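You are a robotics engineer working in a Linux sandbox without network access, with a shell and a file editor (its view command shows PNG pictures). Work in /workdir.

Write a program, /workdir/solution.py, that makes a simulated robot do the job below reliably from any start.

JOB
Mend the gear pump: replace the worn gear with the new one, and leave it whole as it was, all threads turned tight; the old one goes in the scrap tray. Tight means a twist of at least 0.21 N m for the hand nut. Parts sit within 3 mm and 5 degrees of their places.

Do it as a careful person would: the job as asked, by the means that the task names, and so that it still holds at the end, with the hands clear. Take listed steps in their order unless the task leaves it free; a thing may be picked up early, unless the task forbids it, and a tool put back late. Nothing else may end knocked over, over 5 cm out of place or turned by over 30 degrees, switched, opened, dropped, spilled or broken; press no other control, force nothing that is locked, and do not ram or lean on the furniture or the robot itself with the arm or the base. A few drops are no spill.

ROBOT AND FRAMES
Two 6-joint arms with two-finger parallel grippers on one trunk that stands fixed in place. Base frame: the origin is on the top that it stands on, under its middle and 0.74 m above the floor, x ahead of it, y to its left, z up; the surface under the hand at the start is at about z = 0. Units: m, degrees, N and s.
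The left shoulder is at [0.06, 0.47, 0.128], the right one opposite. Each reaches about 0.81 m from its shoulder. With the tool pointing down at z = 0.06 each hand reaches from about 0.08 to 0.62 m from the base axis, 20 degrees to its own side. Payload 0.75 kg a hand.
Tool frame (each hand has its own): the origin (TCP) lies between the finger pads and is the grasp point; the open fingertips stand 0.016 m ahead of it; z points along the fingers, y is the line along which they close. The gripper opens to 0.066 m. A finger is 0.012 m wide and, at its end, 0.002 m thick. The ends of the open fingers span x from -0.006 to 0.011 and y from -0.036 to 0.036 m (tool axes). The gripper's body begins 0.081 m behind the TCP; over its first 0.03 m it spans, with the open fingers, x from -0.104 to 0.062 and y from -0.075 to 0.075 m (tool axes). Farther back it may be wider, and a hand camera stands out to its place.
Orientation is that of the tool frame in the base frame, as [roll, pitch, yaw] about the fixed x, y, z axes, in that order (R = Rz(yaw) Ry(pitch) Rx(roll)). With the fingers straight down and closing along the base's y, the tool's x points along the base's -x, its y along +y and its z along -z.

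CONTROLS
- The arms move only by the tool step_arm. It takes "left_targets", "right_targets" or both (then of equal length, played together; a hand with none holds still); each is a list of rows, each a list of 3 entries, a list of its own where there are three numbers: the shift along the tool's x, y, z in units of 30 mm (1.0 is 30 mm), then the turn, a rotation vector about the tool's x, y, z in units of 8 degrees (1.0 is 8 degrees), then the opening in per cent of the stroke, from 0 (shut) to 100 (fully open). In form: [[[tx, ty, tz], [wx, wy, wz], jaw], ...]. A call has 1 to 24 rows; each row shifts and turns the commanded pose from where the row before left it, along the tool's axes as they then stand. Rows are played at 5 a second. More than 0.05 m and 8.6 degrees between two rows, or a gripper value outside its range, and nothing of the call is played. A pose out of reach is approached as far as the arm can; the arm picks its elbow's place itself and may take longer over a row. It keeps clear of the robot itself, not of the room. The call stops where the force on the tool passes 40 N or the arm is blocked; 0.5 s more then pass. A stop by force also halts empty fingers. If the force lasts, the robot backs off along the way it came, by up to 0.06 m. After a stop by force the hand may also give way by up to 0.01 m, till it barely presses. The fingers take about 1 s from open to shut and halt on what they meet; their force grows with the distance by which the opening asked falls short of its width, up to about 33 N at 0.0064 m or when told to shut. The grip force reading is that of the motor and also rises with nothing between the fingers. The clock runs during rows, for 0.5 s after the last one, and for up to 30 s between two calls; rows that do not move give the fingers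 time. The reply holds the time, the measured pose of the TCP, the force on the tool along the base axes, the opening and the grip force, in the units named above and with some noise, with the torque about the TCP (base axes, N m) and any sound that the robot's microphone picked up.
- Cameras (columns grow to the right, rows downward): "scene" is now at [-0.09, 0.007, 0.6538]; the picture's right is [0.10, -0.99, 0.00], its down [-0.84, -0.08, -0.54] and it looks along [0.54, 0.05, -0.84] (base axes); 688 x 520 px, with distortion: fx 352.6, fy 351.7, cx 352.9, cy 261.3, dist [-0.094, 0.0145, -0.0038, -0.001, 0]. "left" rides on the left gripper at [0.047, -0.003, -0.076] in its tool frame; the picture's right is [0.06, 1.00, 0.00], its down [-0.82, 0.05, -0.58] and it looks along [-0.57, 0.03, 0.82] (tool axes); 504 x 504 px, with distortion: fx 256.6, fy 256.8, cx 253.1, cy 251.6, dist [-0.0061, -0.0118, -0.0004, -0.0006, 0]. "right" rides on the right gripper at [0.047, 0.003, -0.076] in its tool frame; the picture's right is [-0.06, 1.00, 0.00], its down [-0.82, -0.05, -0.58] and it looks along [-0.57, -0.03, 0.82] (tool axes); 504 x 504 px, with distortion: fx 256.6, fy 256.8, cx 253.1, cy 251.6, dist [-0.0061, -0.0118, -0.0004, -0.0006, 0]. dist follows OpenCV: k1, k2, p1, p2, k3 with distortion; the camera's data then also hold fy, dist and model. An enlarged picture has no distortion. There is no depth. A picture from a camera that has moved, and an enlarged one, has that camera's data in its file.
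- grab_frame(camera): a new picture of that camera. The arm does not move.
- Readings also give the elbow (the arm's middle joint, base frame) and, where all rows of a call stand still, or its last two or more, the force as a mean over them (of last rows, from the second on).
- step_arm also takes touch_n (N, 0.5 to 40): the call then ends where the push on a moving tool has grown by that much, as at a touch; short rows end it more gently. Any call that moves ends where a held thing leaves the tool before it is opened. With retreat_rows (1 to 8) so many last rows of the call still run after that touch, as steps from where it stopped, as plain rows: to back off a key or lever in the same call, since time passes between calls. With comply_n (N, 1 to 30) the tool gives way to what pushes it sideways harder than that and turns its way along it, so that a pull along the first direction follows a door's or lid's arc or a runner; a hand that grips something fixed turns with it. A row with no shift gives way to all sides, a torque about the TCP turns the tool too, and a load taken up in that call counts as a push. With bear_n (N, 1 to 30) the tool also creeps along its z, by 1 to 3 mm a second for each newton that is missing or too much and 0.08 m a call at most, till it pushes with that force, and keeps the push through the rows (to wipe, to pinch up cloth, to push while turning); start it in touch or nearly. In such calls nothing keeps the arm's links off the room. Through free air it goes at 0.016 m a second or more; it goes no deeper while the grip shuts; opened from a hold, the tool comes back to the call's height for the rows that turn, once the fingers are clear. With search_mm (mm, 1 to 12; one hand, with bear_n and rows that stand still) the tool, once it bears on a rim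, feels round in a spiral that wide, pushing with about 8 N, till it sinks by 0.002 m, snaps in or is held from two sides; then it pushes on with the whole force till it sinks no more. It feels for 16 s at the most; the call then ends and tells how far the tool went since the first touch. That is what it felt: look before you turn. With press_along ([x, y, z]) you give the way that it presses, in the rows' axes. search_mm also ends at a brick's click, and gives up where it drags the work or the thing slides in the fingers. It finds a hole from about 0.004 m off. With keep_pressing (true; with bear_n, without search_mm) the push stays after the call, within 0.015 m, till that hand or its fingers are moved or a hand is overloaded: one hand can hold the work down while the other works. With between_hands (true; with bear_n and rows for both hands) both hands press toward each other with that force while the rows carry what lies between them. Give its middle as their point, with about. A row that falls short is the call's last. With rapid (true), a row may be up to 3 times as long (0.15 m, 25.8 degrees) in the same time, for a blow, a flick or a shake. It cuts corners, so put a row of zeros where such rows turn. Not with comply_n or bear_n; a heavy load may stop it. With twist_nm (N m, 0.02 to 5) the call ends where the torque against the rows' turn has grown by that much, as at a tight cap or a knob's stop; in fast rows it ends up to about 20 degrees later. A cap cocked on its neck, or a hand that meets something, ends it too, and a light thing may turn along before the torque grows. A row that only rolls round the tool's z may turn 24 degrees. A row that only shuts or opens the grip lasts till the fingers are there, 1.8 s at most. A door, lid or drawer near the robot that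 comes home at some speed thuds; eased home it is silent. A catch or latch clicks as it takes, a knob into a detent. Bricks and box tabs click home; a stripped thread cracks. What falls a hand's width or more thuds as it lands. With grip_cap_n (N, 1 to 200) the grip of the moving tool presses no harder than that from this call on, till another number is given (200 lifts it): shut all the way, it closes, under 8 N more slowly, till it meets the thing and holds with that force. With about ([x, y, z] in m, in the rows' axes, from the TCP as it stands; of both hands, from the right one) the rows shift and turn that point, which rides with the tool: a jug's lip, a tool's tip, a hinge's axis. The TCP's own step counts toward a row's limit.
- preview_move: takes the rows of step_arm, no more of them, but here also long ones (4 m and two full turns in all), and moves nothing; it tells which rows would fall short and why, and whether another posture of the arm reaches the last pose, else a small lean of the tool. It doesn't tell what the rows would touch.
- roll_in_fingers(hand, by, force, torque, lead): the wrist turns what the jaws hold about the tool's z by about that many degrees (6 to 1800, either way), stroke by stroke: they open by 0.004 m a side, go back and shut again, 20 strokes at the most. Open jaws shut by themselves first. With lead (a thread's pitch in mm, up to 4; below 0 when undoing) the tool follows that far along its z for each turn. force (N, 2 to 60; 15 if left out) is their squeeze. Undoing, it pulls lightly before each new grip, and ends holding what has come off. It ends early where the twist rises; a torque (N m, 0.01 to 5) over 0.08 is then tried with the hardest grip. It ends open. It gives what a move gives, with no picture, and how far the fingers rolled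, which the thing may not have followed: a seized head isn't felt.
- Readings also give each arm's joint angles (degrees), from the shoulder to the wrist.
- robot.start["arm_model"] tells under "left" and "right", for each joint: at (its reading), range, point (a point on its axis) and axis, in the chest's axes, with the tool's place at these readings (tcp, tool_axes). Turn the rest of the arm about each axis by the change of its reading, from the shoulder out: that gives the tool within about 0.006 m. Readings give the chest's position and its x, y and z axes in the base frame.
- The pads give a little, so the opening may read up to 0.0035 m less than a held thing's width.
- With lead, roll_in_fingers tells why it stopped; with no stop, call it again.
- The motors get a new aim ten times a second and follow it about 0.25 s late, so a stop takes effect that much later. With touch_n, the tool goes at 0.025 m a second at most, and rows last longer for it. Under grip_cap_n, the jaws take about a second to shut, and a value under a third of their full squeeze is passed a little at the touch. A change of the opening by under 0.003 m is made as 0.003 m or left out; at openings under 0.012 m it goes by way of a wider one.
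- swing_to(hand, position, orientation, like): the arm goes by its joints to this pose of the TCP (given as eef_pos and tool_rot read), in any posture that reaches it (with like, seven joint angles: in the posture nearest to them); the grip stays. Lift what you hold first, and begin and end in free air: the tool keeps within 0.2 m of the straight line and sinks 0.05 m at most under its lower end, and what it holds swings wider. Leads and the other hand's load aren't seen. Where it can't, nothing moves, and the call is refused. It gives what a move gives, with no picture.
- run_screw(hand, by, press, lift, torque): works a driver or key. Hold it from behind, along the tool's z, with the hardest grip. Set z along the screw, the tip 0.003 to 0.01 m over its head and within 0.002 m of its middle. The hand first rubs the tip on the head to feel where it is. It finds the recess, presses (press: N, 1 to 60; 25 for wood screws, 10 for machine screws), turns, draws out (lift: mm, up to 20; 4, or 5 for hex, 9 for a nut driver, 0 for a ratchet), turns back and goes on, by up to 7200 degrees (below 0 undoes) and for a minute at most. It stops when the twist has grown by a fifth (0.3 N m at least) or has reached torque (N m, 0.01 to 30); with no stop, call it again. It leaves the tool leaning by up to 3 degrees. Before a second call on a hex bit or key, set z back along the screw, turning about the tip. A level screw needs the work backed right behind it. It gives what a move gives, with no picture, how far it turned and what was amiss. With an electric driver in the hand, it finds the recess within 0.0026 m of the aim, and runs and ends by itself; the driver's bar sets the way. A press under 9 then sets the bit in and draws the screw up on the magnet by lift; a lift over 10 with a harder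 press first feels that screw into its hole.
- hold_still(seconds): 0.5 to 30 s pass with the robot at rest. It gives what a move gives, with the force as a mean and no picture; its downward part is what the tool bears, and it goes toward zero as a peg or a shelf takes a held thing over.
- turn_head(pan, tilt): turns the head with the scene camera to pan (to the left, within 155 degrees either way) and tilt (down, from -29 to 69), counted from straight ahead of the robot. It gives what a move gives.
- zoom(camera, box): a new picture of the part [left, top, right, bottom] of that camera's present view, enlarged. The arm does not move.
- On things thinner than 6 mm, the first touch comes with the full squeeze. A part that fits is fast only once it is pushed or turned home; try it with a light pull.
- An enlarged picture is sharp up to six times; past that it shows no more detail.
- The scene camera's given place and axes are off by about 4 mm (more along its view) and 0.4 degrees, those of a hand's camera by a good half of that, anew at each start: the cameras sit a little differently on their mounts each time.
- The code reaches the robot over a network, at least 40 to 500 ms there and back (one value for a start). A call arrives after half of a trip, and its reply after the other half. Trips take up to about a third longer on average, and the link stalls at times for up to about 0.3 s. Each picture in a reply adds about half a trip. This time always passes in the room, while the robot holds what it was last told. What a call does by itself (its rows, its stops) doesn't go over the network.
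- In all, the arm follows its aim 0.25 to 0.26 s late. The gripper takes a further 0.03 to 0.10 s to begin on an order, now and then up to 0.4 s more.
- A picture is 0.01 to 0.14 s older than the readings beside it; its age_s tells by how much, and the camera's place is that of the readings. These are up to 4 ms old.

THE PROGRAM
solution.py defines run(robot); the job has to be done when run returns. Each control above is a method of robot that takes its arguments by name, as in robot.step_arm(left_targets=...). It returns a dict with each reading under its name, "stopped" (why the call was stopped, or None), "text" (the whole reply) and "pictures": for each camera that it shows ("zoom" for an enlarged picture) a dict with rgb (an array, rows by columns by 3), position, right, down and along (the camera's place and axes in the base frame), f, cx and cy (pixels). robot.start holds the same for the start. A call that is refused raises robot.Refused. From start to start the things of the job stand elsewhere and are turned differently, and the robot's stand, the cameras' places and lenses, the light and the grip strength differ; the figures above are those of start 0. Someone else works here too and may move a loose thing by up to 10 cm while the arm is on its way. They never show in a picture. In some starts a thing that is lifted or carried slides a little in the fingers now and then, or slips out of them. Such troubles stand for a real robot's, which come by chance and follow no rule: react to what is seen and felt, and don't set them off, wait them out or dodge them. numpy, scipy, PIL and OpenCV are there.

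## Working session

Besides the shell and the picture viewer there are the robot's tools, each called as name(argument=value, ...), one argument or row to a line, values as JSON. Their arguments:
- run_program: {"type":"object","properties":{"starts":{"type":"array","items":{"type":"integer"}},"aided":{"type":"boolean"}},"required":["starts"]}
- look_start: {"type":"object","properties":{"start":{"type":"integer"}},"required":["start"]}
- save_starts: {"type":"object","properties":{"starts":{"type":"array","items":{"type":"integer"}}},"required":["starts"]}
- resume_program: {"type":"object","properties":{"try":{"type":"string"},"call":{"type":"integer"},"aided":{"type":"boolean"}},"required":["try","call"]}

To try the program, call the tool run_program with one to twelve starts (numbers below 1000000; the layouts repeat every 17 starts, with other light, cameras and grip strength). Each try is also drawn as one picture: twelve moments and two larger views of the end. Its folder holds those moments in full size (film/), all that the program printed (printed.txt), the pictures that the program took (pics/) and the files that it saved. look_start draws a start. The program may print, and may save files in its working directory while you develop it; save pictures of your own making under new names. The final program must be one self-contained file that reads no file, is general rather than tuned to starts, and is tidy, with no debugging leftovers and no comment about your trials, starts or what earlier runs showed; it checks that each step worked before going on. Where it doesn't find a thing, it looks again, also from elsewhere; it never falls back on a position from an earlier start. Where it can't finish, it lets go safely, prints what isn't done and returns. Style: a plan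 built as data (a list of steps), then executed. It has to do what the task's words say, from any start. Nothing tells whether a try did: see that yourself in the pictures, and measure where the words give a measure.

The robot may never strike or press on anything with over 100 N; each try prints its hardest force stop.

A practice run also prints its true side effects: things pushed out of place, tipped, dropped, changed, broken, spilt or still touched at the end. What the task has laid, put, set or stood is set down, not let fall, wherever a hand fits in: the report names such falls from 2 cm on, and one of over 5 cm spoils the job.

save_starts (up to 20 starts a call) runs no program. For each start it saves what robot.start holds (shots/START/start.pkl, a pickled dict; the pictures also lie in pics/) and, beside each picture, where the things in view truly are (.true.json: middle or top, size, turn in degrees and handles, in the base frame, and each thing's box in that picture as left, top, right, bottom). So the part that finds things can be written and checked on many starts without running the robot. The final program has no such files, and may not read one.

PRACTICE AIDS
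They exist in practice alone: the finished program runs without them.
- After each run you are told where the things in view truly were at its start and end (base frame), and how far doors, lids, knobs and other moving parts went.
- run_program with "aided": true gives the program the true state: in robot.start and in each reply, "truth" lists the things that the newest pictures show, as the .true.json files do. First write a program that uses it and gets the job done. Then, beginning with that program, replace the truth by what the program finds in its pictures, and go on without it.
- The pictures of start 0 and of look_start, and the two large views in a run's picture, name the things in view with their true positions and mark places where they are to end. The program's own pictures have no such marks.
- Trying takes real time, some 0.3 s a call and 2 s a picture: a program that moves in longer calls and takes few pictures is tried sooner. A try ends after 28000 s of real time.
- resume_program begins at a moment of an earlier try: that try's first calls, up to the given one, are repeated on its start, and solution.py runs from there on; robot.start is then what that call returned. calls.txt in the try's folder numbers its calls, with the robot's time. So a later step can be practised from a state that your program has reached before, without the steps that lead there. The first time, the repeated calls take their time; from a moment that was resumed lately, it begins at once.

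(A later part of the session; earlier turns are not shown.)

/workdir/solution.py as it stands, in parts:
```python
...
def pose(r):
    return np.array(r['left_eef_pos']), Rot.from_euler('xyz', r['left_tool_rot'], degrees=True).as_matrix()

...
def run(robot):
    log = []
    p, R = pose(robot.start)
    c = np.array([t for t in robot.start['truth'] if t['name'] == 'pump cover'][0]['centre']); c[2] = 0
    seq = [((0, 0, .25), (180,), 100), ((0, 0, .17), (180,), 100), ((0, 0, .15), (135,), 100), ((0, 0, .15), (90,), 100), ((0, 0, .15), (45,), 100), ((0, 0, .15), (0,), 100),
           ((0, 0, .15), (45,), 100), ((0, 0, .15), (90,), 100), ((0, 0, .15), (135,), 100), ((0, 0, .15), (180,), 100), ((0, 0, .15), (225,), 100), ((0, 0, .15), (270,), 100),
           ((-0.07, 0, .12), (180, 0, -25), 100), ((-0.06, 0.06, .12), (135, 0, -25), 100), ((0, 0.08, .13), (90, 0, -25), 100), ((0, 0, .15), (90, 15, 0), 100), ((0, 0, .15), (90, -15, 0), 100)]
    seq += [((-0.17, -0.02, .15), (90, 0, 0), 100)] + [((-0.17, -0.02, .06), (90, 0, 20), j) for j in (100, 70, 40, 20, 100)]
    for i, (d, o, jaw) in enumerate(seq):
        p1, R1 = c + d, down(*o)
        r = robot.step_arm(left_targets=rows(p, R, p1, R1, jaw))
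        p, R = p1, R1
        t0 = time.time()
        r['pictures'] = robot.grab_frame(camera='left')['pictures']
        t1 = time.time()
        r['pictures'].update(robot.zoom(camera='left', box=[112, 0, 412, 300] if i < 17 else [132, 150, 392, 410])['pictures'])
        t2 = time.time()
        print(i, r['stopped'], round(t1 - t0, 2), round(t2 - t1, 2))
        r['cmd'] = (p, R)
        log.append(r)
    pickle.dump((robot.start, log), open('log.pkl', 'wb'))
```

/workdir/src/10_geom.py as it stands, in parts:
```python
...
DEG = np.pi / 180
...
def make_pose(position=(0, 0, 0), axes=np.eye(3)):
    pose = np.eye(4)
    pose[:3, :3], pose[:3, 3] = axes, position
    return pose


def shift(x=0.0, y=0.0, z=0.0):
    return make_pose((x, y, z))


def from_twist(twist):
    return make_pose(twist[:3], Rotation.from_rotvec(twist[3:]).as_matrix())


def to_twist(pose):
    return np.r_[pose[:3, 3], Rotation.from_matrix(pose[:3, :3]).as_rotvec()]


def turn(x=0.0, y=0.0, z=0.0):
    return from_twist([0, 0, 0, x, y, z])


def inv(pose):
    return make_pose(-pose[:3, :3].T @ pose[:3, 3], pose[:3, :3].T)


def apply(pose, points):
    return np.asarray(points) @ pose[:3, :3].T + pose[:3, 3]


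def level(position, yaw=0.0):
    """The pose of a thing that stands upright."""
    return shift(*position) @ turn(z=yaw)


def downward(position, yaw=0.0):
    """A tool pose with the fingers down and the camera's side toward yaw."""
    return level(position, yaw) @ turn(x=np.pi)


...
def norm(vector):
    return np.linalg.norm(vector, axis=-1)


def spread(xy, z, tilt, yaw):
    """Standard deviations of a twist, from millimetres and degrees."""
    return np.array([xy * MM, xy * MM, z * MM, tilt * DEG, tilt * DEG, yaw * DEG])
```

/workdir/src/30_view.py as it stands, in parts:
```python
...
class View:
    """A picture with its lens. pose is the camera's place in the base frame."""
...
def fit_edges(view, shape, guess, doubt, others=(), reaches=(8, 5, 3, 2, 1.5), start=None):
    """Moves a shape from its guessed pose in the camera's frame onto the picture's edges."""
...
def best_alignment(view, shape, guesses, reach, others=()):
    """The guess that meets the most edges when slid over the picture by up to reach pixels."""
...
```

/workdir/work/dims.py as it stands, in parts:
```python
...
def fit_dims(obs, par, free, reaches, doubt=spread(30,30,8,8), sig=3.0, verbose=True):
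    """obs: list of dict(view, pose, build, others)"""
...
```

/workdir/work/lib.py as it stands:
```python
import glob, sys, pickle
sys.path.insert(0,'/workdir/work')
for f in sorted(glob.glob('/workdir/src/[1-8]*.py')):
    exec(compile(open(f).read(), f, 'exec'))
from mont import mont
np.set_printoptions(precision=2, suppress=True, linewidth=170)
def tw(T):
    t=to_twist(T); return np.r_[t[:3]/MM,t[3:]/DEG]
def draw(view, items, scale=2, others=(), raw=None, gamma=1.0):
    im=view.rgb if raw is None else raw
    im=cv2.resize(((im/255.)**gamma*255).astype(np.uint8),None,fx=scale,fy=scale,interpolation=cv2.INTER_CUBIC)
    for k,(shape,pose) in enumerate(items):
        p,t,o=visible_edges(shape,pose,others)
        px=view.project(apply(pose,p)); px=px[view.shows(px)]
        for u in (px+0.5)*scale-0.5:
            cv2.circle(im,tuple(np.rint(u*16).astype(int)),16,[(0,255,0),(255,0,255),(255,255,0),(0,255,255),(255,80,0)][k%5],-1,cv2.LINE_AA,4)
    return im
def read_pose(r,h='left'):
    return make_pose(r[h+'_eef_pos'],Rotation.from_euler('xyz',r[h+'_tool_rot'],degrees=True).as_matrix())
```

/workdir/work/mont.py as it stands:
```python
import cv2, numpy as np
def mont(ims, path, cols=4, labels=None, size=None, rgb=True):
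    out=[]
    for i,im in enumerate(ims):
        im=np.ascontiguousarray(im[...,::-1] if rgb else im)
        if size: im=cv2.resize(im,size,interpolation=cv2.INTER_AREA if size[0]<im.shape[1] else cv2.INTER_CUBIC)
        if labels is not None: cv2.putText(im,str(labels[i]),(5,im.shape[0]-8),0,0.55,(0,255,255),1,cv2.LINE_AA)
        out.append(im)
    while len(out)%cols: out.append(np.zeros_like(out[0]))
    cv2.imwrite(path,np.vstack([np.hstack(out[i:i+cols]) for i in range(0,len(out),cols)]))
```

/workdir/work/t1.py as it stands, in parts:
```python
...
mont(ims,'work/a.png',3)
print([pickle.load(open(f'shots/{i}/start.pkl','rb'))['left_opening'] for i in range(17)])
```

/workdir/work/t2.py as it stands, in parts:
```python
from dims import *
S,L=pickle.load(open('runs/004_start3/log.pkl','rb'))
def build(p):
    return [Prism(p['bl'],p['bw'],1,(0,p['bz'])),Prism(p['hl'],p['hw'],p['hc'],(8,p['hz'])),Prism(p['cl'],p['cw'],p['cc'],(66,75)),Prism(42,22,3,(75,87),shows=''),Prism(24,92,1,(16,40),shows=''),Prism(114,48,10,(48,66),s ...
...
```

View /workdir/work/a.png

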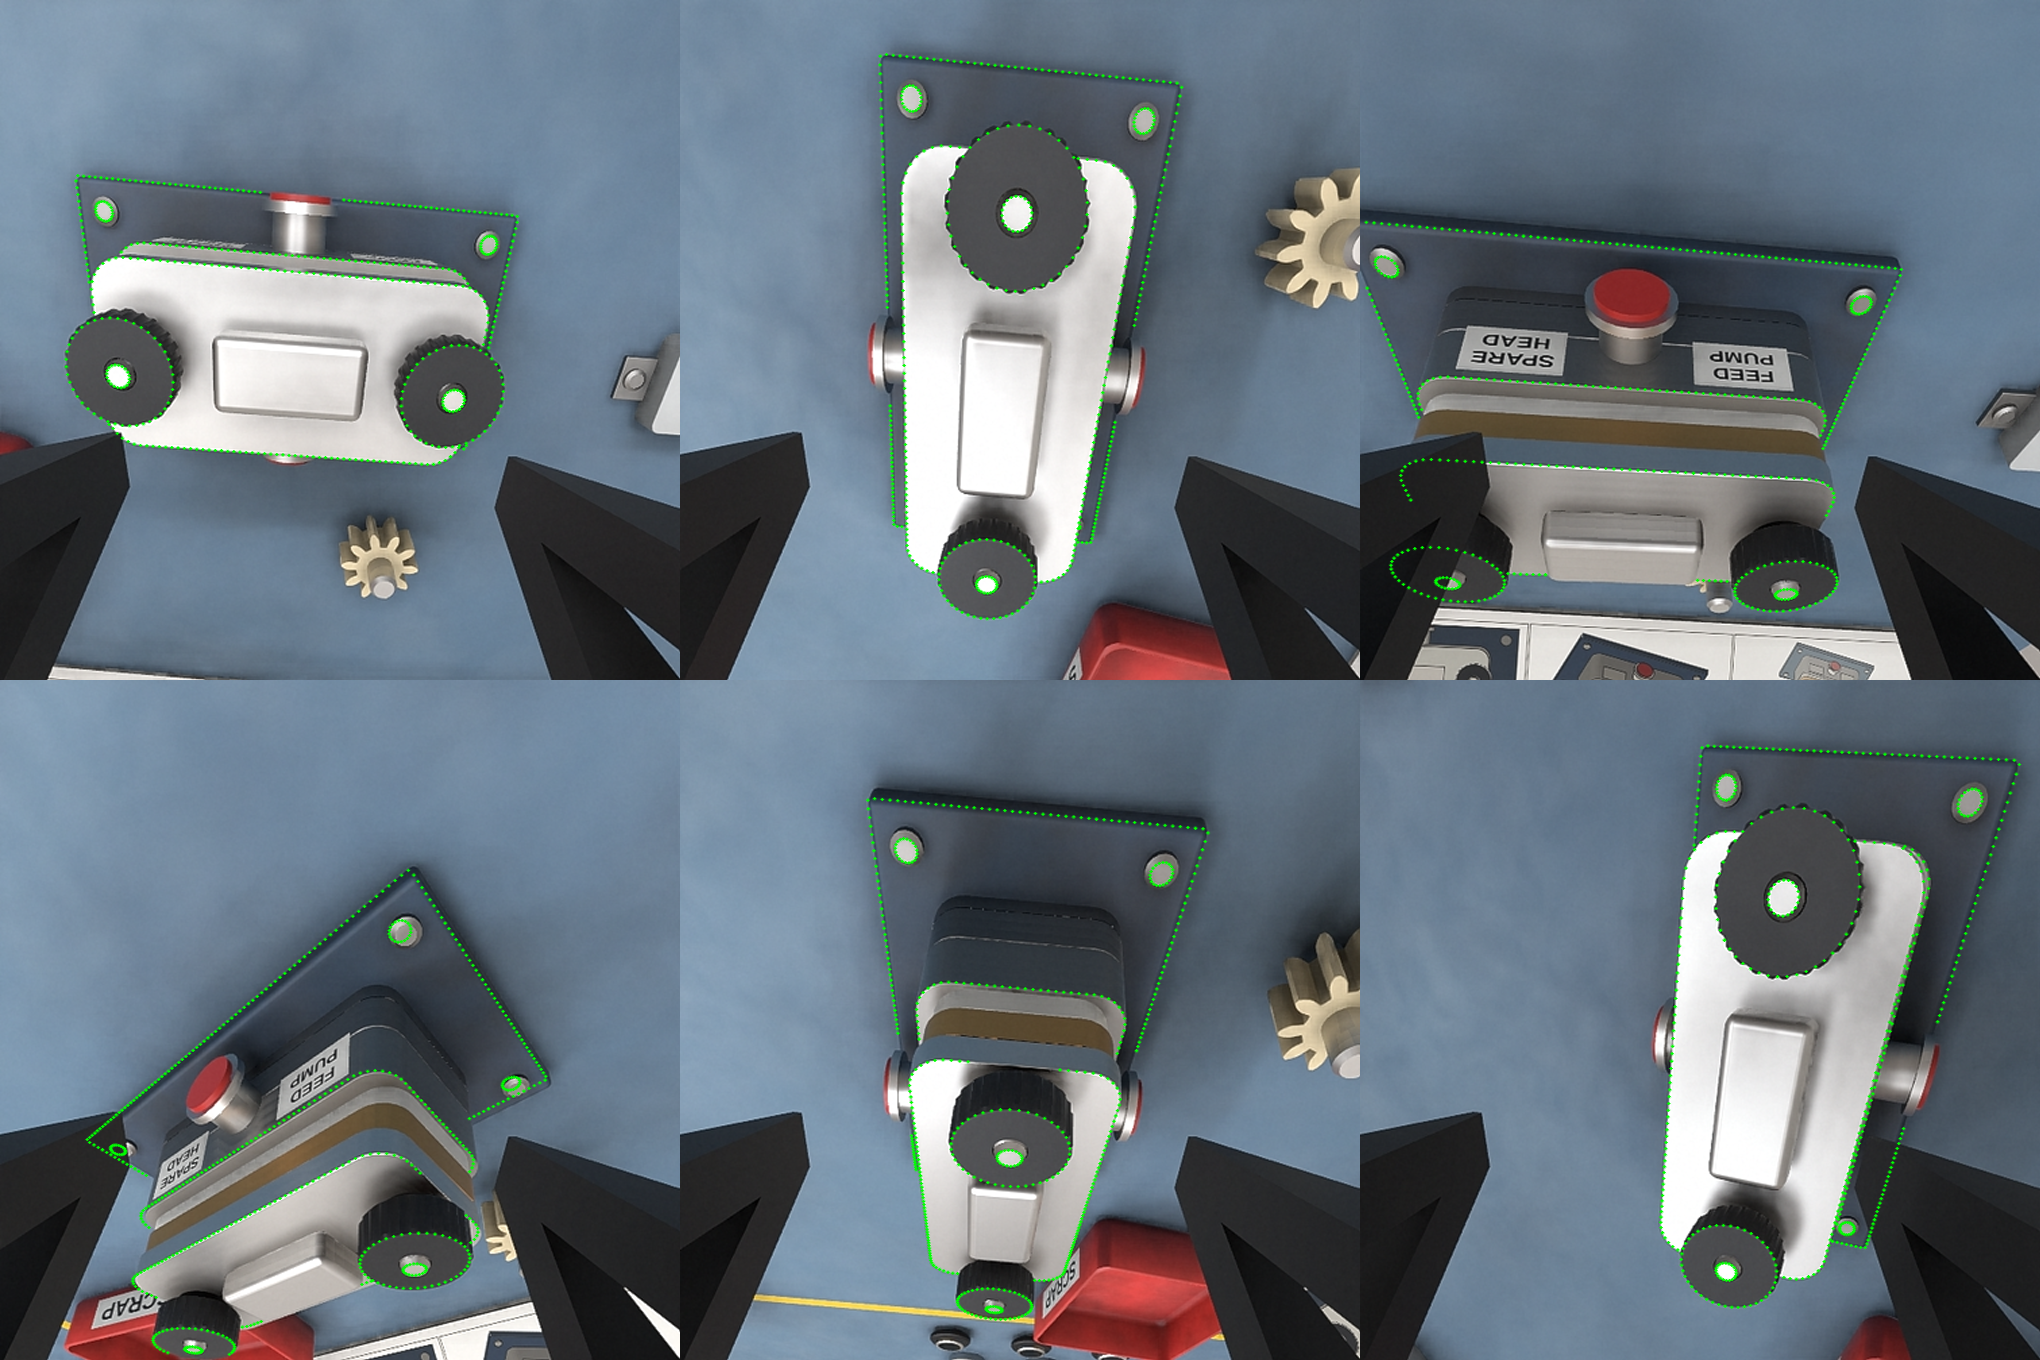

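```bash
cd /workdir
cat > work/t3.py <<'EOF'
from dims import *
class Wire:
    def __init__(s,p,op):
        s.l=[]
        for g in (1,-1):
            o=op/2/MM+p['y0']
            A=(p['ax'],g*o,p['az']);B=(p['bx'],g*o,p['bz']);C=(p['cx'],g*(o+p['cy']),-30);A2=(p['ax'],g*(o+p['ay']),p['az']);D=(p['dx'],g*(o+p['dy']),-10)
            for a,b in ((A,B),(B,C),(A2,D)):
                a,b=np.array(a)*MM,np.array(b)*MM; n=10 if norm(a-b)<.02 else 30
                t=np.linspace(0.1,0.9,n)[:,None]
                s.l.append((a+(b-a)*t,np.tile((b-a)/norm(b-a),(n,1))))
    def edges(s,eye): return s.l
    def hides(s,P,eye,m): return np.zeros(len(P),bool)
par=dict(y0=0,ax=6,az=16,bx=-6,bz=16,cx=-12,cy=0,ay=2,dx=14,dy=14)
S,L=pickle.load(open('runs/004_start3/log.pkl','rb'))
# manual triangulation first
r=L[3]; v=View(r['pictures']['zoom']); M=inv(read_pose(r))@v.pose
def ray(u): return M[:3,:3]@np.r_[((np.array(u)+.5)/1.35-.5-v.centre)/v.focal,1]
def tri(a,b,w=.066):
    ra,rb=ray(a),ray(b); s=np.linalg.lstsq(np.c_[-ra,rb],[0,w,0],rcond=None)[0]; return (M[:3,3]+ra*s[0])/MM,(M[:3,3]+rb*s[1])/MM
print(tri((801-680,433),(1189-680,456)),tri((809-680,487),(1175-680,507)))
ims=[]
for i in (3,18,20,21):
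    r=L[i]; v=View(r['pictures']['zoom']); M=inv(read_pose(r))@v.pose
    ims.append(draw(v,[([Wire(par,r['left_opening'])],inv(M))],1,gamma=.7))
mont(ims,'work/a.png',4)
EOF
python3 work/t3.py
```

```text
(array([ 10.35, -34.83,  14.94]), array([10.17, 31.16, 14.87])) (array([  0.3 , -34.85,  14.99]), array([ 0.21, 31.15, 14.94]))
```

View /workdir/work/a.png

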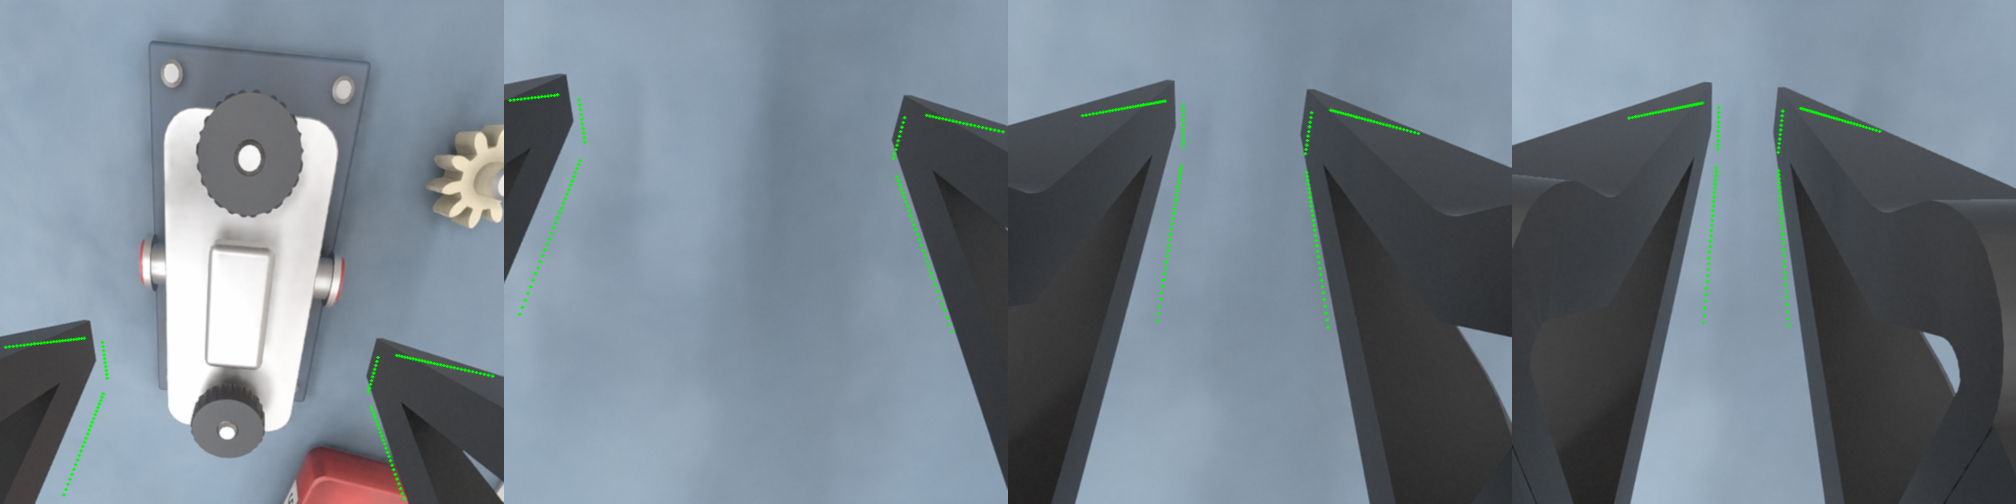

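```bash
cd /workdir && cat > work/t4.py <<'EOF'
from dims import *
exec(open('work/t3.py').read().split("par=dict")[0])
par=dict(y0=0,ax=8,az=16,bx=-2,bz=16,cx=-12,cy=0,ay=1.5,dx=12,dy=14)
S,L=pickle.load(open('runs/004_start3/log.pkl','rb'))
def ob(r,key,db):
    v=View(r['pictures'][key]); M=inv(read_pose(r))@v.pose; op=r['left_opening']
    b=lambda p,op=op:[Wire(p,op)]
    a=best_alignment(v,b(par),[shift(z=z*MM)@inv(M) for z in range(-8,9,2)],40)
    return dict(view=v,pose=a,guess=inv(M),build=b,doubt=db)
obs=[ob(L[i],'zoom',spread(3,3,.2,.2)) for i in range(18,23)]
par=fit_dims(obs,par,['bx','cx','dx','ay'],[10,10,8,8,6,6,4,4,3,3,2,2])
par=fit_dims(obs,par,['bx','bz','cx','cy','dx','ay','y0'],[2,2,1.5,1.5,1,1,1,1])
for o in obs: print(tw(inv(o['guess'])@o['pose']), inv(o['pose'])[:3,3]/MM)
ims=[draw(o['view'],[(o['build'](par),o['pose'])],1,gamma=.7) for o in obs[:4]]
mont(ims,'work/a.png',4)
ds=[]
for i in range(17):
    o=ob(pickle.load(open(f'shots/{i}/start.pkl','rb')),'left',spread(3,3,.2,.2))
    f=fit_edges(o['view'],o['build'](par),o['guess'],o['doubt'],start=o['pose'],reaches=(4,3,2,1.5,1))
    ds.append(tw(inv(o['guess'])@f.pose)); print(i,round(f.support,2),ds[-1])
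print(np.mean(ds,0),np.std(ds,0))
# hand-eye from the pump views
exec(open('work/t2.py').read().split("par=dict")[0].split("\n",2)[2])
pp={'bl': 159.59, 'bw': 89.79, 'bz': 7.38, 'hl': 115.79, 'hw': 57.51, 'hc': 10.19, 'hz': 47.91, 'cl': 113.47, 'cw': 53.53, 'cc': 9.91, 'nd': 28.62, 'nz': 92.32, 'sd': 6.05, 'sz': 94.34, 'kd': 5.95, 'kz': 11.34, 'kx': 69.98, 'ky': 34.97}
P=level((.26,.272,0),np.pi/2); shape=build(pp); data=[]
for i,r in enumerate(L[:17]):
    v=View(r['pictures']['zoom']); g=inv(v.pose)@P@from_twist(np.r_[-.007,-.004,0,-2.4*DEG,1*DEG,-1*DEG])
    a=best_alignment(v,shape,[g@turn(z=a*DEG) for a in (-2,0,2)],60)
    f=fit_edges(v,shape,g,spread(20,20,5,5),start=a,reaches=(12,8,8,5,5,3,2,1.5,1))
    data.append((r,P@inv(f.pose),f)); print(i,round(f.support,2),tw(inv(inv(v.pose)@P)@f.pose), np.sqrt(np.diag(np.linalg.inv(f.information)))/spread(1,1,1,1))
pickle.dump((S['arm_model'],[({k:x for k,x in r.items() if k!='pictures'},T) for r,T,f in data]),open('work/he.pkl','wb'))
EOF
python3 work/t4.py
```

```text
median 0.3002764359116554 in1 0.7296875 {'y0': 0.0, 'ax': 8.0, 'az': 16.0, 'bx': -1.89, 'bz': 16.0, 'cx': -9.52, 'cy': 0.0, 'ay': 1.9, 'dx': 12.97, 'dy': 14.0}
median 0.061017900705337524 in1 1.0 {'y0': 0.1, 'ax': 8.0, 'az': 16.0, 'bx': -1.4, 'bz': 16.09, 'cx': -17.96, 'cy': 4.66, 'ay': 4.26, 'dx': 13.76, 'dy': 14.0}
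[ 1.24 -1.59 -0.25  0.02  0.12  0.26] [ 46.4   -2.19 -75.41]
[ 1.22 -1.54 -0.16  0.    0.04  0.35] [ 46.38  -2.25 -75.44]
[ 0.61 -1.57  1.11 -0.01 -0.07  0.34] [ 46.84  -2.3  -76.8 ]
[ 0.34 -1.43  1.6   0.03 -0.21  0.36] [ 46.89  -2.25 -77.31]
[ 1.26 -1.47 -0.15 -0.02  0.11  0.32] [ 46.42  -2.2  -75.39]
0 0.98 [-2.25  2.46  4.    0.28  0.02 -0.  ]
1 0.95 [ 2.64 -3.97 -4.7   0.28  0.17 -0.15]
2 0.99 [ 1.76 -1.46 -0.31  0.08  0.14 -0.01]
3 0.99 [ 1.67 -0.26 -0.38  0.04  0.15  0.28]
4 0.99 [-0.7  -0.18 -2.52  0.19  0.02  0.05]
5 1.0 [ 2.34 -1.65 -1.16 -0.    0.15  0.2 ]
6 0.97 [-3.03 -1.69  0.63  0.24  0.07  0.17]
7 1.0 [-1.26  0.12  0.21 -0.02  0.13  0.38]
8 0.98 [ 2.03  2.2  -5.12 -0.11  0.07 -0.08]
9 0.97 [ 6.11 -0.02  0.05  0.12  0.29  0.04]
10 1.0 [-1.11 -0.91  2.8   0.11  0.25  0.34]
11 0.99 [ 0.58  1.77 -3.4   0.07  0.27 -0.09]
12 0.97 [-2.06  1.93 -0.    0.13  0.15 -0.02]
13 1.0 [ 0.63 -1.37  2.36  0.17  0.2   0.06]
14 1.0 [-0.07  0.13 -0.86  0.01  0.1  -0.02]
15 0.99 [-2.07  0.35  3.    0.37  0.19 -0.15]
16 0.96 [-3.08 -0.15  2.58  0.03 -0.08  0.31]
[ 0.12 -0.16 -0.17  0.12  0.13  0.08] [2.37 1.61 2.59 0.12 0.09 0.17]
0 0.92 [-10.16  -7.58  -0.19  -2.2    0.88  -0.71] [0.03 0.03 0.1  0.03 0.03 0.02]
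1 0.93 [-8.49 -4.22 -0.2  -2.27  0.89 -0.92] [0.03 0.03 0.05 0.02 0.03 0.02]
2 0.92 [-7.02 -3.24 -0.42 -2.35  0.96 -1.02] [0.02 0.02 0.04 0.02 0.02 0.02]
3 0.91 [-6.55 -3.61 -0.23 -2.44  1.01 -1.01] [0.02 0.02 0.04 0.02 0.02 0.02]
4 0.91 [-6.35 -4.91 -0.51 -2.49  1.11 -0.99] [0.02 0.03 0.04 0.02 0.02 0.02]
5 0.89 [-6.92 -5.68 -0.55 -2.39  1.18 -0.98] [0.03 0.03 0.04 0.03 0.03 0.02]
6 0.92 [-6.26 -4.91 -0.48 -2.51  1.1  -0.97] [0.02 0.03 0.04 0.02 0.02 0.02]
7 0.91 [-6.21 -3.71 -0.35 -2.44  0.99 -1.02] [0.02 0.02 0.04 0.02 0.02 0.02]
8 0.91 [-6.86 -3.25 -0.28 -2.36  0.93 -1.02] [0.02 0.02 0.04 0.02 0.02 0.02]
9 0.92 [-8.05 -3.1  -0.41 -2.28  0.89 -0.97] [0.03 0.02 0.04 0.02 0.03 0.02]
10 0.93 [-8.61 -4.   -0.59 -2.16  0.93 -0.97] [0.02 0.02 0.04 0.02 0.02 0.02]
11 0.9 [-8.43 -4.95 -0.51 -2.22  1.08 -1.01] [0.03 0.02 0.04 0.02 0.03 0.02]
12 0.81 [-15.27   6.49   1.05  -1.12   1.58  -2.09] [0.02 0.04 0.04 0.04 0.03 0.03]
13 0.76 [-6.21 -1.06  5.46 -2.84  0.81 -0.96] [0.05 0.04 0.04 0.03 0.03 0.03]
14 0.85 [ 5.12 -4.19 -3.49 -2.67 -0.97  0.15] [0.05 0.03 0.04 0.02 0.02 0.02]
15 0.82 [-4.43 -4.72 -2.55 -2.67  0.73 -0.6 ] [0.02 0.03 0.04 0.02 0.02 0.02]
16 0.86 [-8.66 -0.97  0.8  -2.07  1.26 -1.6 ] [0.02 0.03 0.04 0.02 0.02 0.02]
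```

View /workdir/work/a.png

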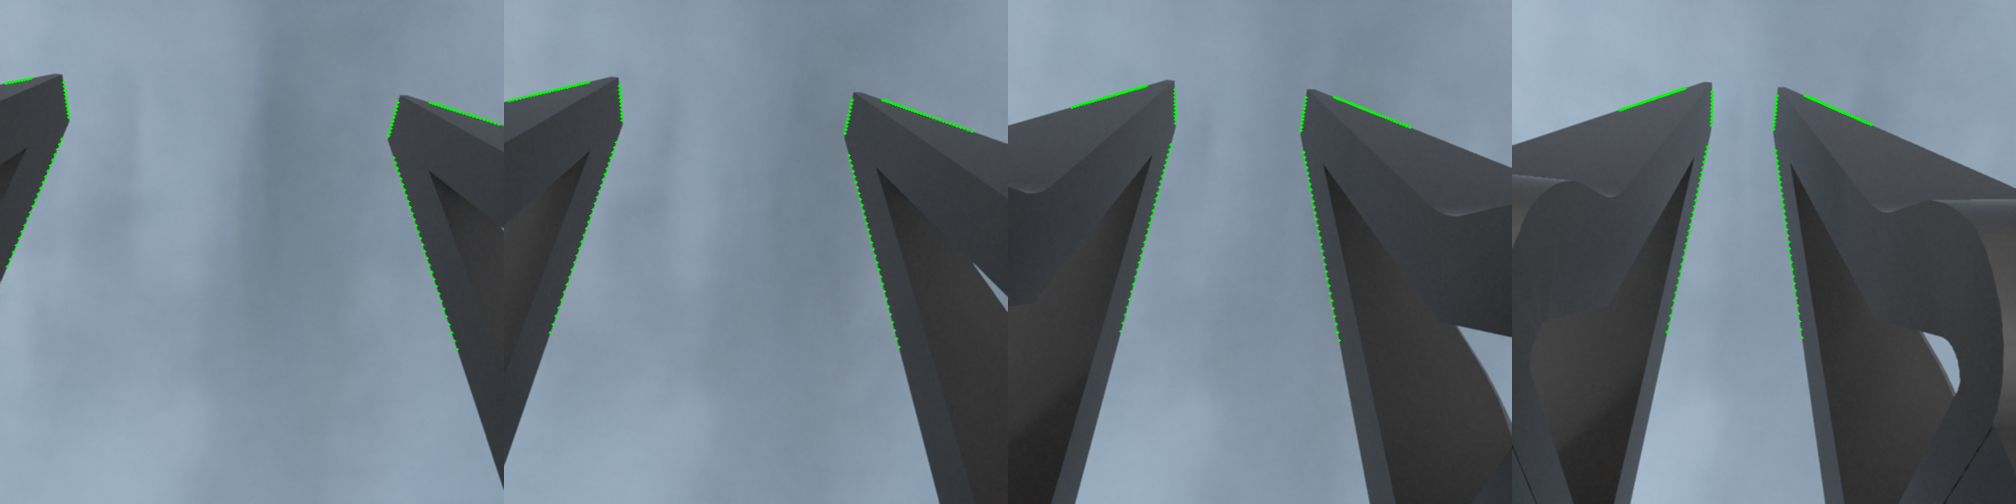

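```bash
cd /workdir && cat > work/t5.py <<'EOF'
from dims import *
from scipy.optimize import least_squares
am,data=pickle.load(open('work/he.pkl','rb')); am=am['left']
J=[0,1,3,4,5,6]
def chain(q):
    T=np.eye(4); out=[]
    for j in J:
        p=np.array(am['point'][j])+[0,0,.128]; a=np.array(am['axis'][j]); a/=norm(a)
        out.append((apply(T,p),T[:3,:3]@a))
        T=T@shift(*p)@turn(*(a*(q[j]-am['at'][j])*DEG))@shift(*-p)
    return out,T@make_pose(np.array(am['tcp'])+[0,0,.128],np.array(am['tool_axes']).T)
S,L=pickle.load(open('runs/004_start3/log.pkl','rb'))
M0=inv(read_pose(L[3]))@View(L[3]['pictures']['zoom']).pose
for i in (0,3,5,12): print(tw(inv(M0)@inv(read_pose(L[i]))@View(L[i]['pictures']['zoom']).pose))
M=M0@np.eye(4); M[:3,3]=[.0464,-.0022,-.0754]
for k,(r,C) in enumerate(data):
    ax,T=chain(r['left_joint angles']); R=read_pose(r)
    Jm=np.column_stack([np.r_[np.cross(a,R[:3,3]-p),a] for p,a in ax])
    Tt=C@inv(M); e=np.r_[Tt[:3,3]-R[:3,3],to_twist(Tt@inv(R))[3:]]
    print(k,np.array(r['left_joint angles'])[J],'fk',tw(inv(R)@T)[:3],'dq',np.linalg.solve(Jm,e)/DEG)
def res(x,idx):
    out=[]
    for k in idx:
        r,C=data[k]; ax,T=chain(r['left_joint angles']); R=View(L[k]['pictures']['zoom']).pose@inv(M0) if 0 else read_pose(r)
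        q=np.array(r['left_joint angles']); q[J]+=x[:6]
        Tt=chain(q)[1]@inv(T)@R@from_twist(x[6:12]*spread(1,1,1,1))@M0
        out.append(tw(inv(Tt@inv(M0))@C@inv(M0)))
    return np.array(out)
for idx in (range(12),range(17)):
    s=least_squares(lambda x:np.r_[(res(x,idx)/[.2,.2,.2,.07,.07,.07]).ravel(),x[:6]/3,x[6:9]/3,x[9:]/.2],np.zeros(12))
    print(s.x,(from_twist(s.x[6:]*spread(1,1,1,1))@M0)[:3,3]/MM); print(res(s.x,idx))
EOF
python3 work/t5.py
```

```text
[ 1.42 -0.36  0.03 -0.03 -0.05  0.02]
[-0. -0.  0.  0.  0. -0.]
[ 0.11  0.93  0.97 -0.02  0.02  0.03]
[ 1.65 -0.17 -0.04 -0.07 -0.13  0.12]
0 [ 44.7 -14.8 100.8  -0.1  93.6  44.7] fk [-0.2 -0.3 -0.3] dq [-1.61  0.71 -0.83  0.93  2.26 -0.89]
1 [ 44.7 -14.  115.5  -0.1  78.2  44.7] fk [ 0.15 -0.16 -0.31] dq [-1.65  0.91 -1.07  0.98  2.47 -0.97]
2 [ 44.9 -12.8 118.3  -0.1  74.4  -0.1] fk [ 0.25 -0.01  0.51] dq [-1.61  0.97 -1.01  1.02  2.16 -0.89]
3 [ 44.7 -12.7 118.6  -0.1  73.9 -45.2] fk [0.4  0.05 0.01] dq [-1.6   1.06 -1.23  1.04  2.62 -0.88]
4 [ 44.6 -12.7 118.6   0.   73.9 -90.3] fk [ 0.21 -0.11 -0.29] dq [-1.54  1.09 -1.28  1.05  2.73 -0.89]
5 [  44.7  -12.6  118.6   -0.1   73.9 -135.3] fk [ 0.14 -0.27  0.  ] dq [-1.41  0.97 -1.18  0.91  2.72 -0.7 ]
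6 [ 44.7 -12.6 118.6   0.   73.9 -90.5] fk [-0.07  0.01 -0.1 ] dq [-1.52  1.05 -1.25  1.04  2.68 -0.84]
7 [ 44.7 -12.6 118.6   0.   73.9 -46. ] fk [-0.37 -0.05 -0.3 ] dq [-1.58  1.07 -1.25  1.05  2.6  -0.87]
8 [ 44.6 -12.6 118.7   0.   73.9  -0.7] fk [0.18 0.21 0.01] dq [-1.61  0.96 -1.15  0.98  2.5  -0.86]
9 [ 44.6 -12.6 118.7   0.   73.9  44.2] fk [ 0.06 -0.14  0.11] dq [-1.68  0.93 -1.07  1.02  2.43 -1.01]
10 [ 44.6 -12.6 118.6   0.   73.9  89.2] fk [ 0.11 -0.32 -0.3 ] dq [-1.61  0.76 -0.94  0.95  2.39 -0.94]
11 [ 44.6 -12.5 118.6   0.   73.9 134.6] fk [ 0.31 -0.18  0.19] dq [-1.51  0.8  -0.96  0.92  2.46 -0.74]
12 [ 77.1 -23.6 138.5 -27.7  63.   89.6] fk [0.03 0.18 0.15] dq [-2.91 -0.04 -0.38  1.25  1.43 -2.35]
13 [ 44.6 -46.5 151.    0.1  50.8  -0.5] fk [-0.14 -0.23 -0.11] dq [-3.75  1.68 -1.08  3.2   1.97 -3.94]
14 [  9.7 -26.  138.2  27.2  65.9 -91.3] fk [-0.34 -0.13  0.1 ] dq [-0.83  1.9  -1.62  1.05  2.58 -0.33]
15 [ 38.2  -5.1 112.5   9.3  84.6 -53.5] fk [-0.31  0.17  0.09] dq [-1.35  1.17 -1.46  0.84  2.87 -0.58]
16 [ 53.3 -17.7 125.4 -13.4  64.6 -31.7] fk [ 0.4   0.17 -0.06] dq [-1.95  0.74 -0.91  1.33  2.07 -1.27]
[-1.53  0.89 -1.3   0.9   2.79 -0.77 -1.57  1.8   2.    0.11 -0.06  0.  ] [ 46.05  -1.81 -73.94]
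[[ 0.08  0.01  0.31  0.03 -0.11  0.01]
 [-0.01 -0.04  0.02 -0.05  0.05  0.03]
 [-0.47 -0.1   0.55 -0.04 -0.18 -0.03]
 [ 0.17  0.06 -0.09  0.01  0.06 -0.03]
 [ 0.09 -0.04 -0.16  0.08 -0.03  0.04]
 [-0.12 -0.11 -0.2   0.03 -0.02  0.01]
 [ 0.06 -0.02 -0.2   0.02 -0.02  0.01]
 [-0.    0.04 -0.13  0.01  0.04 -0.02]
 [ 0.09  0.03 -0.14 -0.08  0.02 -0.04]
 [-0.07 -0.04  0.08 -0.01  0.05  0.03]
 [ 0.07  0.12 -0.05  0.04  0.06  0.05]
 [ 0.08  0.1   0.03 -0.04  0.08 -0.05]]
[-1.53  0.76 -1.47  0.9   3.05 -0.74 -1.73  2.07  3.72  0.22 -0.01  0.  ] [ 45.82  -1.38 -72.27]
[[-0.32 -0.79  0.08 -0.11 -0.14  0.03]
 [-0.1  -0.54 -0.21 -0.19  0.01  0.06]
 [-0.55 -0.36  0.31 -0.16 -0.2  -0.  ]
 [ 0.19 -0.05 -0.33 -0.08  0.03 -0.01]
 [ 0.27 -0.09 -0.4  -0.   -0.08  0.07]
 [ 0.21 -0.24 -0.43 -0.06 -0.1   0.04]
 [ 0.23 -0.07 -0.44 -0.06 -0.07  0.03]
 [ 0.01 -0.06 -0.36 -0.09  0.01  0.  ]
 [ 0.02 -0.22 -0.38 -0.2  -0.   -0.01]
 [-0.08 -0.46 -0.15 -0.15  0.02  0.06]
 [ 0.21 -0.38 -0.29 -0.1   0.    0.07]
 [ 0.39 -0.35 -0.21 -0.18  0.01 -0.02]
 [-0.93  2.16  1.    0.55  0.33  0.31]
 [ 0.71  1.11  1.5   0.58  0.25 -0.27]
 [-0.54  0.56  1.32  0.5   0.09 -0.29]
 [-0.32  0.26 -0.9  -0.09  0.29 -0.1 ]
 [ 0.6  -0.49 -0.08 -0.13 -0.46  0.04]]
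```

```bash
cd /workdir
cat > solution.py <<'EOF'
EOF
cat src/10_geom.py > solution.py; cat >> solution.py <<'EOF'
import pickle
np.set_printoptions(precision=2, suppress=True, linewidth=170)
J=[0,1,3,4,5,6]
def read_pose(r,h='left'):
    return make_pose(r[h+'_eef_pos'],Rotation.from_euler('xyz',r[h+'_tool_rot'],degrees=True).as_matrix())
def run(robot):
    am=robot.start['arm_model']['left']
    def jac(r):
        q=r['left_joint angles']; T=np.eye(4); out=[]; I=inv(read_pose(r))
        for j in J:
            p=np.array(am['point'][j])+[0,0,.128]; a=np.array(am['axis'][j]); a/=norm(a)
            P=apply(I@T,p); A=(I@T)[:3,:3]@a
            out.append(np.r_[np.cross(P,A),A])
            T=T@shift(*p)@turn(*(a*(q[j]-am['at'][j])*DEG))@shift(*-p)
        return np.array(out).T
    st=dict(cmd=read_pose(robot.start))
    def go(T,jaw=100):
        t=to_twist(inv(st['cmd'])@T); n=int(max(1,np.ceil(norm(t[:3])/.03),np.ceil(norm(t[3:])/8/DEG)))
        rows=[]
        for i in range(n):
            d=to_twist(inv(from_twist(t*i/n))@from_twist(t*(i+1)/n)); rows.append([list(d[:3]/.03),list(d[3:]/8/DEG),jaw])
        st['cmd']=T
        return robot.step_arm(left_targets=rows)
    T0=downward((.26,.272,.15),np.pi/2)
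    go(shift(z=.08)@T0)
    r=go(T0); Jm=jac(r); log=[]
    def rep(tag,r,c):
        d=to_twist(inv(T0)@read_pose(r)); log.append((r['t'],np.array(c),np.linalg.solve(Jm,d)/DEG,d,r['left_contact_force'],r['left_moment']))
    rep('arrive',r,np.zeros(6))
    for s in (.5,.5,1,2,4,8): rep('hold',robot.hold_still(seconds=s),np.zeros(6))
    for j in range(6):
        for a in list(np.arange(.25,2.1,.25))+[2,2]+list(np.arange(1.5,-2.1,-.5))+[-2,-2,0,0]:
            c=np.zeros(6); c[j]=a
            rep('',go(T0@from_twist(Jm@c*DEG)),c)
    pickle.dump(log,open('log.pkl','wb'))
EOF
```

```text
(no output)
```

run_program(
  starts=[1,5],
)

```text
start 1: the program ran to its end; ended at 160 s after 140 calls; force stops 0; side effects: none; picture: runs/005_start1/film.png
truly, at the start (base frame, m): new gear middle [0.371, 0.276, 0.025], turned -87.0 degrees; wear plate middle [0.26, 0.272, 0.052], turned -90.0 degrees; bearing plate middle [0.26, 0.272, 0.061], turned -90.0 degrees; pump cover middle [0.26, 0.272, 0.077], turned -90.0 degrees; hand nut middle [0.26, 0.318, 0.084], turned -90.0 degrees; hand nut middle [0.26, 0.226, 0.084], turned -90.0 degrees; scrap tray top [0.163, 0.066, 0.004], turned -101.0 degrees; stirrer gland middle [0.262, -0.669, 0.077], turned -90.0 degrees; stem thermometer middle [0.2, -0.669, 0.049], turned -90.0 degrees; leaflet middle [0.539, -0.308, 0.133], turned -90.0 degrees; leaflet middle [0.548, 0.195, 0.133], turned -102.0 degrees; scrap tray middle [0.163, 0.066, 0.018], turned -101.0 degrees; paddle stirrer middle [0.475, -0.765, 0.09], turned -90.0 degrees
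truly, at the end (base frame, m): new gear middle [0.371, 0.276, 0.025], turned -87.0 degrees; wear plate middle [0.26, 0.272, 0.052], turned -90.0 degrees; bearing plate middle [0.26, 0.272, 0.061], turned -90.0 degrees; pump cover middle [0.26, 0.272, 0.077], turned -90.0 degrees; hand nut middle [0.26, 0.318, 0.084], turned -90.0 degrees; hand nut middle [0.26, 0.226, 0.084], turned -90.0 degrees; scrap tray top [0.163, 0.066, 0.004], turned -101.0 degrees; scrap tray middle [0.163, 0.066, 0.018], turned -101.0 degrees; leaflet middle [0.548, 0.195, 0.133], turned -102.0 degrees; stirrer gland middle [0.262, -0.669, 0.077], turned -90.0 degrees; stem thermometer middle [0.2, -0.669, 0.049], turned -90.0 degrees; centring ring middle [0.226, -0.052, 0.007], turned -90.0 degrees; centring ring middle [0.298, -0.052, 0.007], turned -90.0 degrees; centring ring middle [0.37, -0.052, 0.007], turned -90.0 degrees; leaflet middle [0.539, -0.308, 0.133], turned -90.0 degrees; vent plug middle [0.315, -0.118, 0.024], turned -90.0 degrees

start 5: the program ran to its end; ended at 162 s after 140 calls; force stops 0; side effects: none; picture: runs/005_start5/film.png
truly, at the start (base frame, m): new gear middle [0.323, 0.23, 0.025], turned 57.0 degrees; wear plate middle [0.26, 0.272, 0.052], turned -90.0 degrees; bearing plate middle [0.26, 0.272, 0.061], turned -90.0 degrees; pump cover middle [0.26, 0.272, 0.077], turned -90.0 degrees; hand nut middle [0.26, 0.318, 0.084], turned -90.0 degrees; hand nut middle [0.26, 0.226, 0.084], turned -90.0 degrees; scrap tray top [0.239, 0.055, 0.004], turned -83.0 degrees; stirrer gland middle [0.262, -0.669, 0.077], turned -90.0 degrees; stem thermometer middle [0.2, -0.669, 0.049], turned -90.0 degrees; leaflet middle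 [0.536, 0.34, 0.133], turned -91.0 degrees; leaflet middle [0.539, -0.308, 0.133], turned -90.0 degrees; scrap tray middle [0.239, 0.055, 0.018], turned -83.0 degrees
truly, at the end (base frame, m): new gear middle [0.323, 0.23, 0.025], turned 57.0 degrees; wear plate middle [0.26, 0.272, 0.052], turned -90.0 degrees; bearing plate middle [0.26, 0.272, 0.061], turned -90.0 degrees; pump cover middle [0.26, 0.272, 0.077], turned -90.0 degrees; hand nut middle [0.26, 0.318, 0.084], turned -90.0 degrees; hand nut middle [0.26, 0.226, 0.084], turned -90.0 degrees; scrap tray top [0.239, 0.055, 0.004], turned -83.0 degrees; scrap tray middle [0.239, 0.055, 0.018], turned -83.0 degrees; leaflet middle [0.536, 0.34, 0.133], turned -91.0 degrees; stirrer gland middle [0.262, -0.669, 0.077], turned -90.0 degrees; stem thermometer middle [0.2, -0.669, 0.049], turned -90.0 degrees; centring ring middle [0.226, -0.052, 0.007], turned -90.0 degrees; centring ring middle [0.298, -0.052, 0.007], turned -90.0 degrees; leaflet middle [0.539, -0.308, 0.133], turned -90.0 degrees; centring ring middle [0.37, -0.052, 0.007], turned -90.0 degrees; vent plug middle [0.315, -0.118, 0.024], turned -90.0 degrees
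```

```bash
cd /workdir && ls runs && python3 -c "import matplotlib; print(matplotlib.__version__)"; cat > work/t6.py <<'EOF'
import pickle,glob,numpy as np,cv2
W,H=1800,170
ims=[]
logs=[pickle.load(open(d+'/log.pkl','rb')) for d in sorted(glob.glob('runs/*'))[-2:]]
for j in range(6):
    im=np.full((H,W,3),255,np.uint8)
    for y in (-2,-1,0,1,2): cv2.line(im,(0,int(H/2-y*38)),(W,int(H/2-y*38)),(220,220,220))
    for L,col in zip(logs,[(0,0,255),(255,0,0)]):
        for k,c in ((1,(0,0,0)),(2,col)):
            p=np.array([(i*W/len(L),H/2-l[k][j]*38) for i,l in enumerate(L)]).astype(np.int32)
            cv2.polylines(im,[p],False,c,1,cv2.LINE_AA)
            for u in p: cv2.circle(im,tuple(u),2,c,-1)
    ims.append(im)
cv2.imwrite('work/a.png',np.vstack(ims))
np.set_printoptions(precision=2, suppress=True, linewidth=190)
for L in logs:
    for l in L[:7]: print(l[0],l[2],l[4],l[5])
    for j in range(6): print(np.array([l[2][j] for l in L[7+22*j:29+22*j]]))
print(np.array([l[1][0] for l in L[7:29]]))
EOF
python3 work/t6.py
```

```text
002_start0
003_start0
004_start3
005_start1
005_start5
4.5 [ 0.05 -0.38 -0.6  -0.08  0.2   0.27] [0.5, 0.7, 5.5] [0.21, 0.11, 0.04]
5.9 [ 0.1  -0.37 -0.43 -0.08  0.02  0.32] [0.5, 0.5, 6.0] [0.26, 0.16, -0.02]
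7.2 [ 0.16 -0.34 -0.4  -0.15  0.03  0.4 ] [-0.4, 1.8, 6.5] [0.25, 0.13, -0.01]
8.9 [ 0.14 -0.32 -0.3  -0.08 -0.02  0.36] [-0.4, 1.4, 5.6] [0.2, 0.13, -0.03]
11.7 [ 0.15 -0.33 -0.19 -0.08 -0.11  0.37] [-1.4, 1.1, 2.7] [0.06, -0.01, 0.0]
16.5 [ 0.2  -0.24 -0.14 -0.08 -0.11  0.32] [0.1, 0.8, 1.8] [0.09, 0.01, 0.01]
25.3 [ 0.25 -0.14 -0.12 -0.08 -0.09  0.37] [-1.5, 2.3, 1.6] [0.05, 0.02, 0.02]
[ 0.27  0.48  0.54  0.78  1.04  1.3   1.51  1.76  1.78  1.79  1.72  1.03  0.53  0.2  -0.45 -0.76 -1.28 -1.93 -2.05 -2.05 -0.35 -0.26]
[-0.03  0.19  0.3   0.63  0.75  1.11  1.45  1.56  1.55  1.55  1.58  1.55  1.52  1.03  0.95  0.31 -0.14 -0.69 -0.67 -0.72 -0.58 -0.57]
[-0.21  0.05  0.36  0.66  0.87  1.3   1.39  1.72  1.74  1.81  1.81  1.22  0.89  0.42 -0.21 -0.74 -1.29 -1.62 -1.62 -1.7  -0.7  -0.58]
[-0.15  0.22  0.22  0.66  0.73  1.17  1.62  1.62  1.69  1.69  1.25  0.95  0.66  0.07 -0.52 -0.96 -1.33 -1.91 -2.06 -2.06 -0.59 -0.52]
[ 0.19  0.61  0.61  1.06  1.06  1.51  1.58  2.03  2.01  2.01  1.91  1.6   0.79  0.54  0.42 -0.29 -0.9  -1.54 -1.52 -1.52 -0.08  0.11]
[ 0.18  0.47  0.78  0.85  1.15  1.44  1.74  2.    2.    2.    1.54  1.25  0.72  0.54 -0.44 -0.84 -1.23 -1.8  -1.8  -1.8  -0.2   0.17]
4.5 [ 0.22 -0.6  -0.27 -0.37  0.09  0.52] [-0.1, 0.0, 5.5] [0.13, 0.21, 0.09]
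5.9 [ 0.21 -0.53 -0.12 -0.37  0.01  0.52] [-1.0, -1.3, 5.8] [0.17, 0.29, 0.06]
7.2 [ 0.2  -0.52 -0.06 -0.37 -0.05  0.5 ] [-1.4, 0.5, 4.3] [0.15, 0.29, 0.06]
9.0 [ 0.21 -0.5   0.04 -0.37 -0.17  0.52] [-1.1, 0.4, 5.0] [0.12, 0.23, 0.06]
11.8 [ 0.18 -0.41  0.03 -0.37 -0.11  0.49] [-1.7, 1.2, 3.6] [0.11, 0.22, 0.07]
16.6 [ 0.19 -0.39  0.08 -0.45 -0.12  0.51] [-2.2, 1.6, 2.9] [0.06, 0.14, 0.05]
25.4 [ 0.14 -0.33  0.15 -0.37 -0.17  0.44] [-1.9, 1.5, 1.2] [0.03, 0.07, 0.05]
[ 0.2   0.44  0.67  0.97  1.39  1.74  1.79  2.06  2.08  2.14  1.98  1.46  0.89  0.36 -0.04 -0.64 -1.21 -1.54 -1.69 -1.64 -0.06  0.02]
[-0.2   0.15  0.26  0.51  0.69  0.72  1.31  1.51  1.52  1.58  1.58  1.56  1.56  1.04  0.87  0.32 -0.22 -0.77 -0.76 -0.72 -0.67 -0.63]
[-0.24 -0.09  0.32  0.61  0.86  1.08  1.27  1.51  1.51  1.52  1.56  1.17  0.62  0.23 -0.16 -1.1  -1.41 -1.8  -1.82 -1.89 -0.48 -0.18]
[-0.22  0.22  0.22  0.22  0.81  1.18  1.18  1.25  1.25  1.25  1.25  0.95  0.59 -0.3  -0.66 -0.96 -1.69 -1.99 -1.99 -1.99 -0.52 -0.37]
[ 0.46  0.44  1.01  1.01  1.06  1.48  1.53  2.14  2.14  2.14  2.16  1.62  1.15  0.65 -0.07 -0.16 -0.6  -1.16 -1.18 -1.25  0.33  0.42]
[ 0.2   0.21  0.41  0.54  1.79  1.86  1.98  1.85  1.85  1.85  1.98  1.37  0.92  0.71 -0.27 -0.65 -1.19 -1.24 -1.15 -1.15  0.09  0.02]
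[ 0.25  0.5   0.75  1.    1.25  1.5   1.75  2.    2.    2.    1.5   1.    0.5   0.   -0.5  -1.   -1.5  -2.   -2.   -2.    0.    0.  ]Traceback (most recent call last):
  File "<string>", line 1, in <module>
    import matplotlib; print(matplotlib.__version__)
    ^^^^^^^^^^^^^^^^^
ModuleNotFoundError: No module named 'matplotlib'
```

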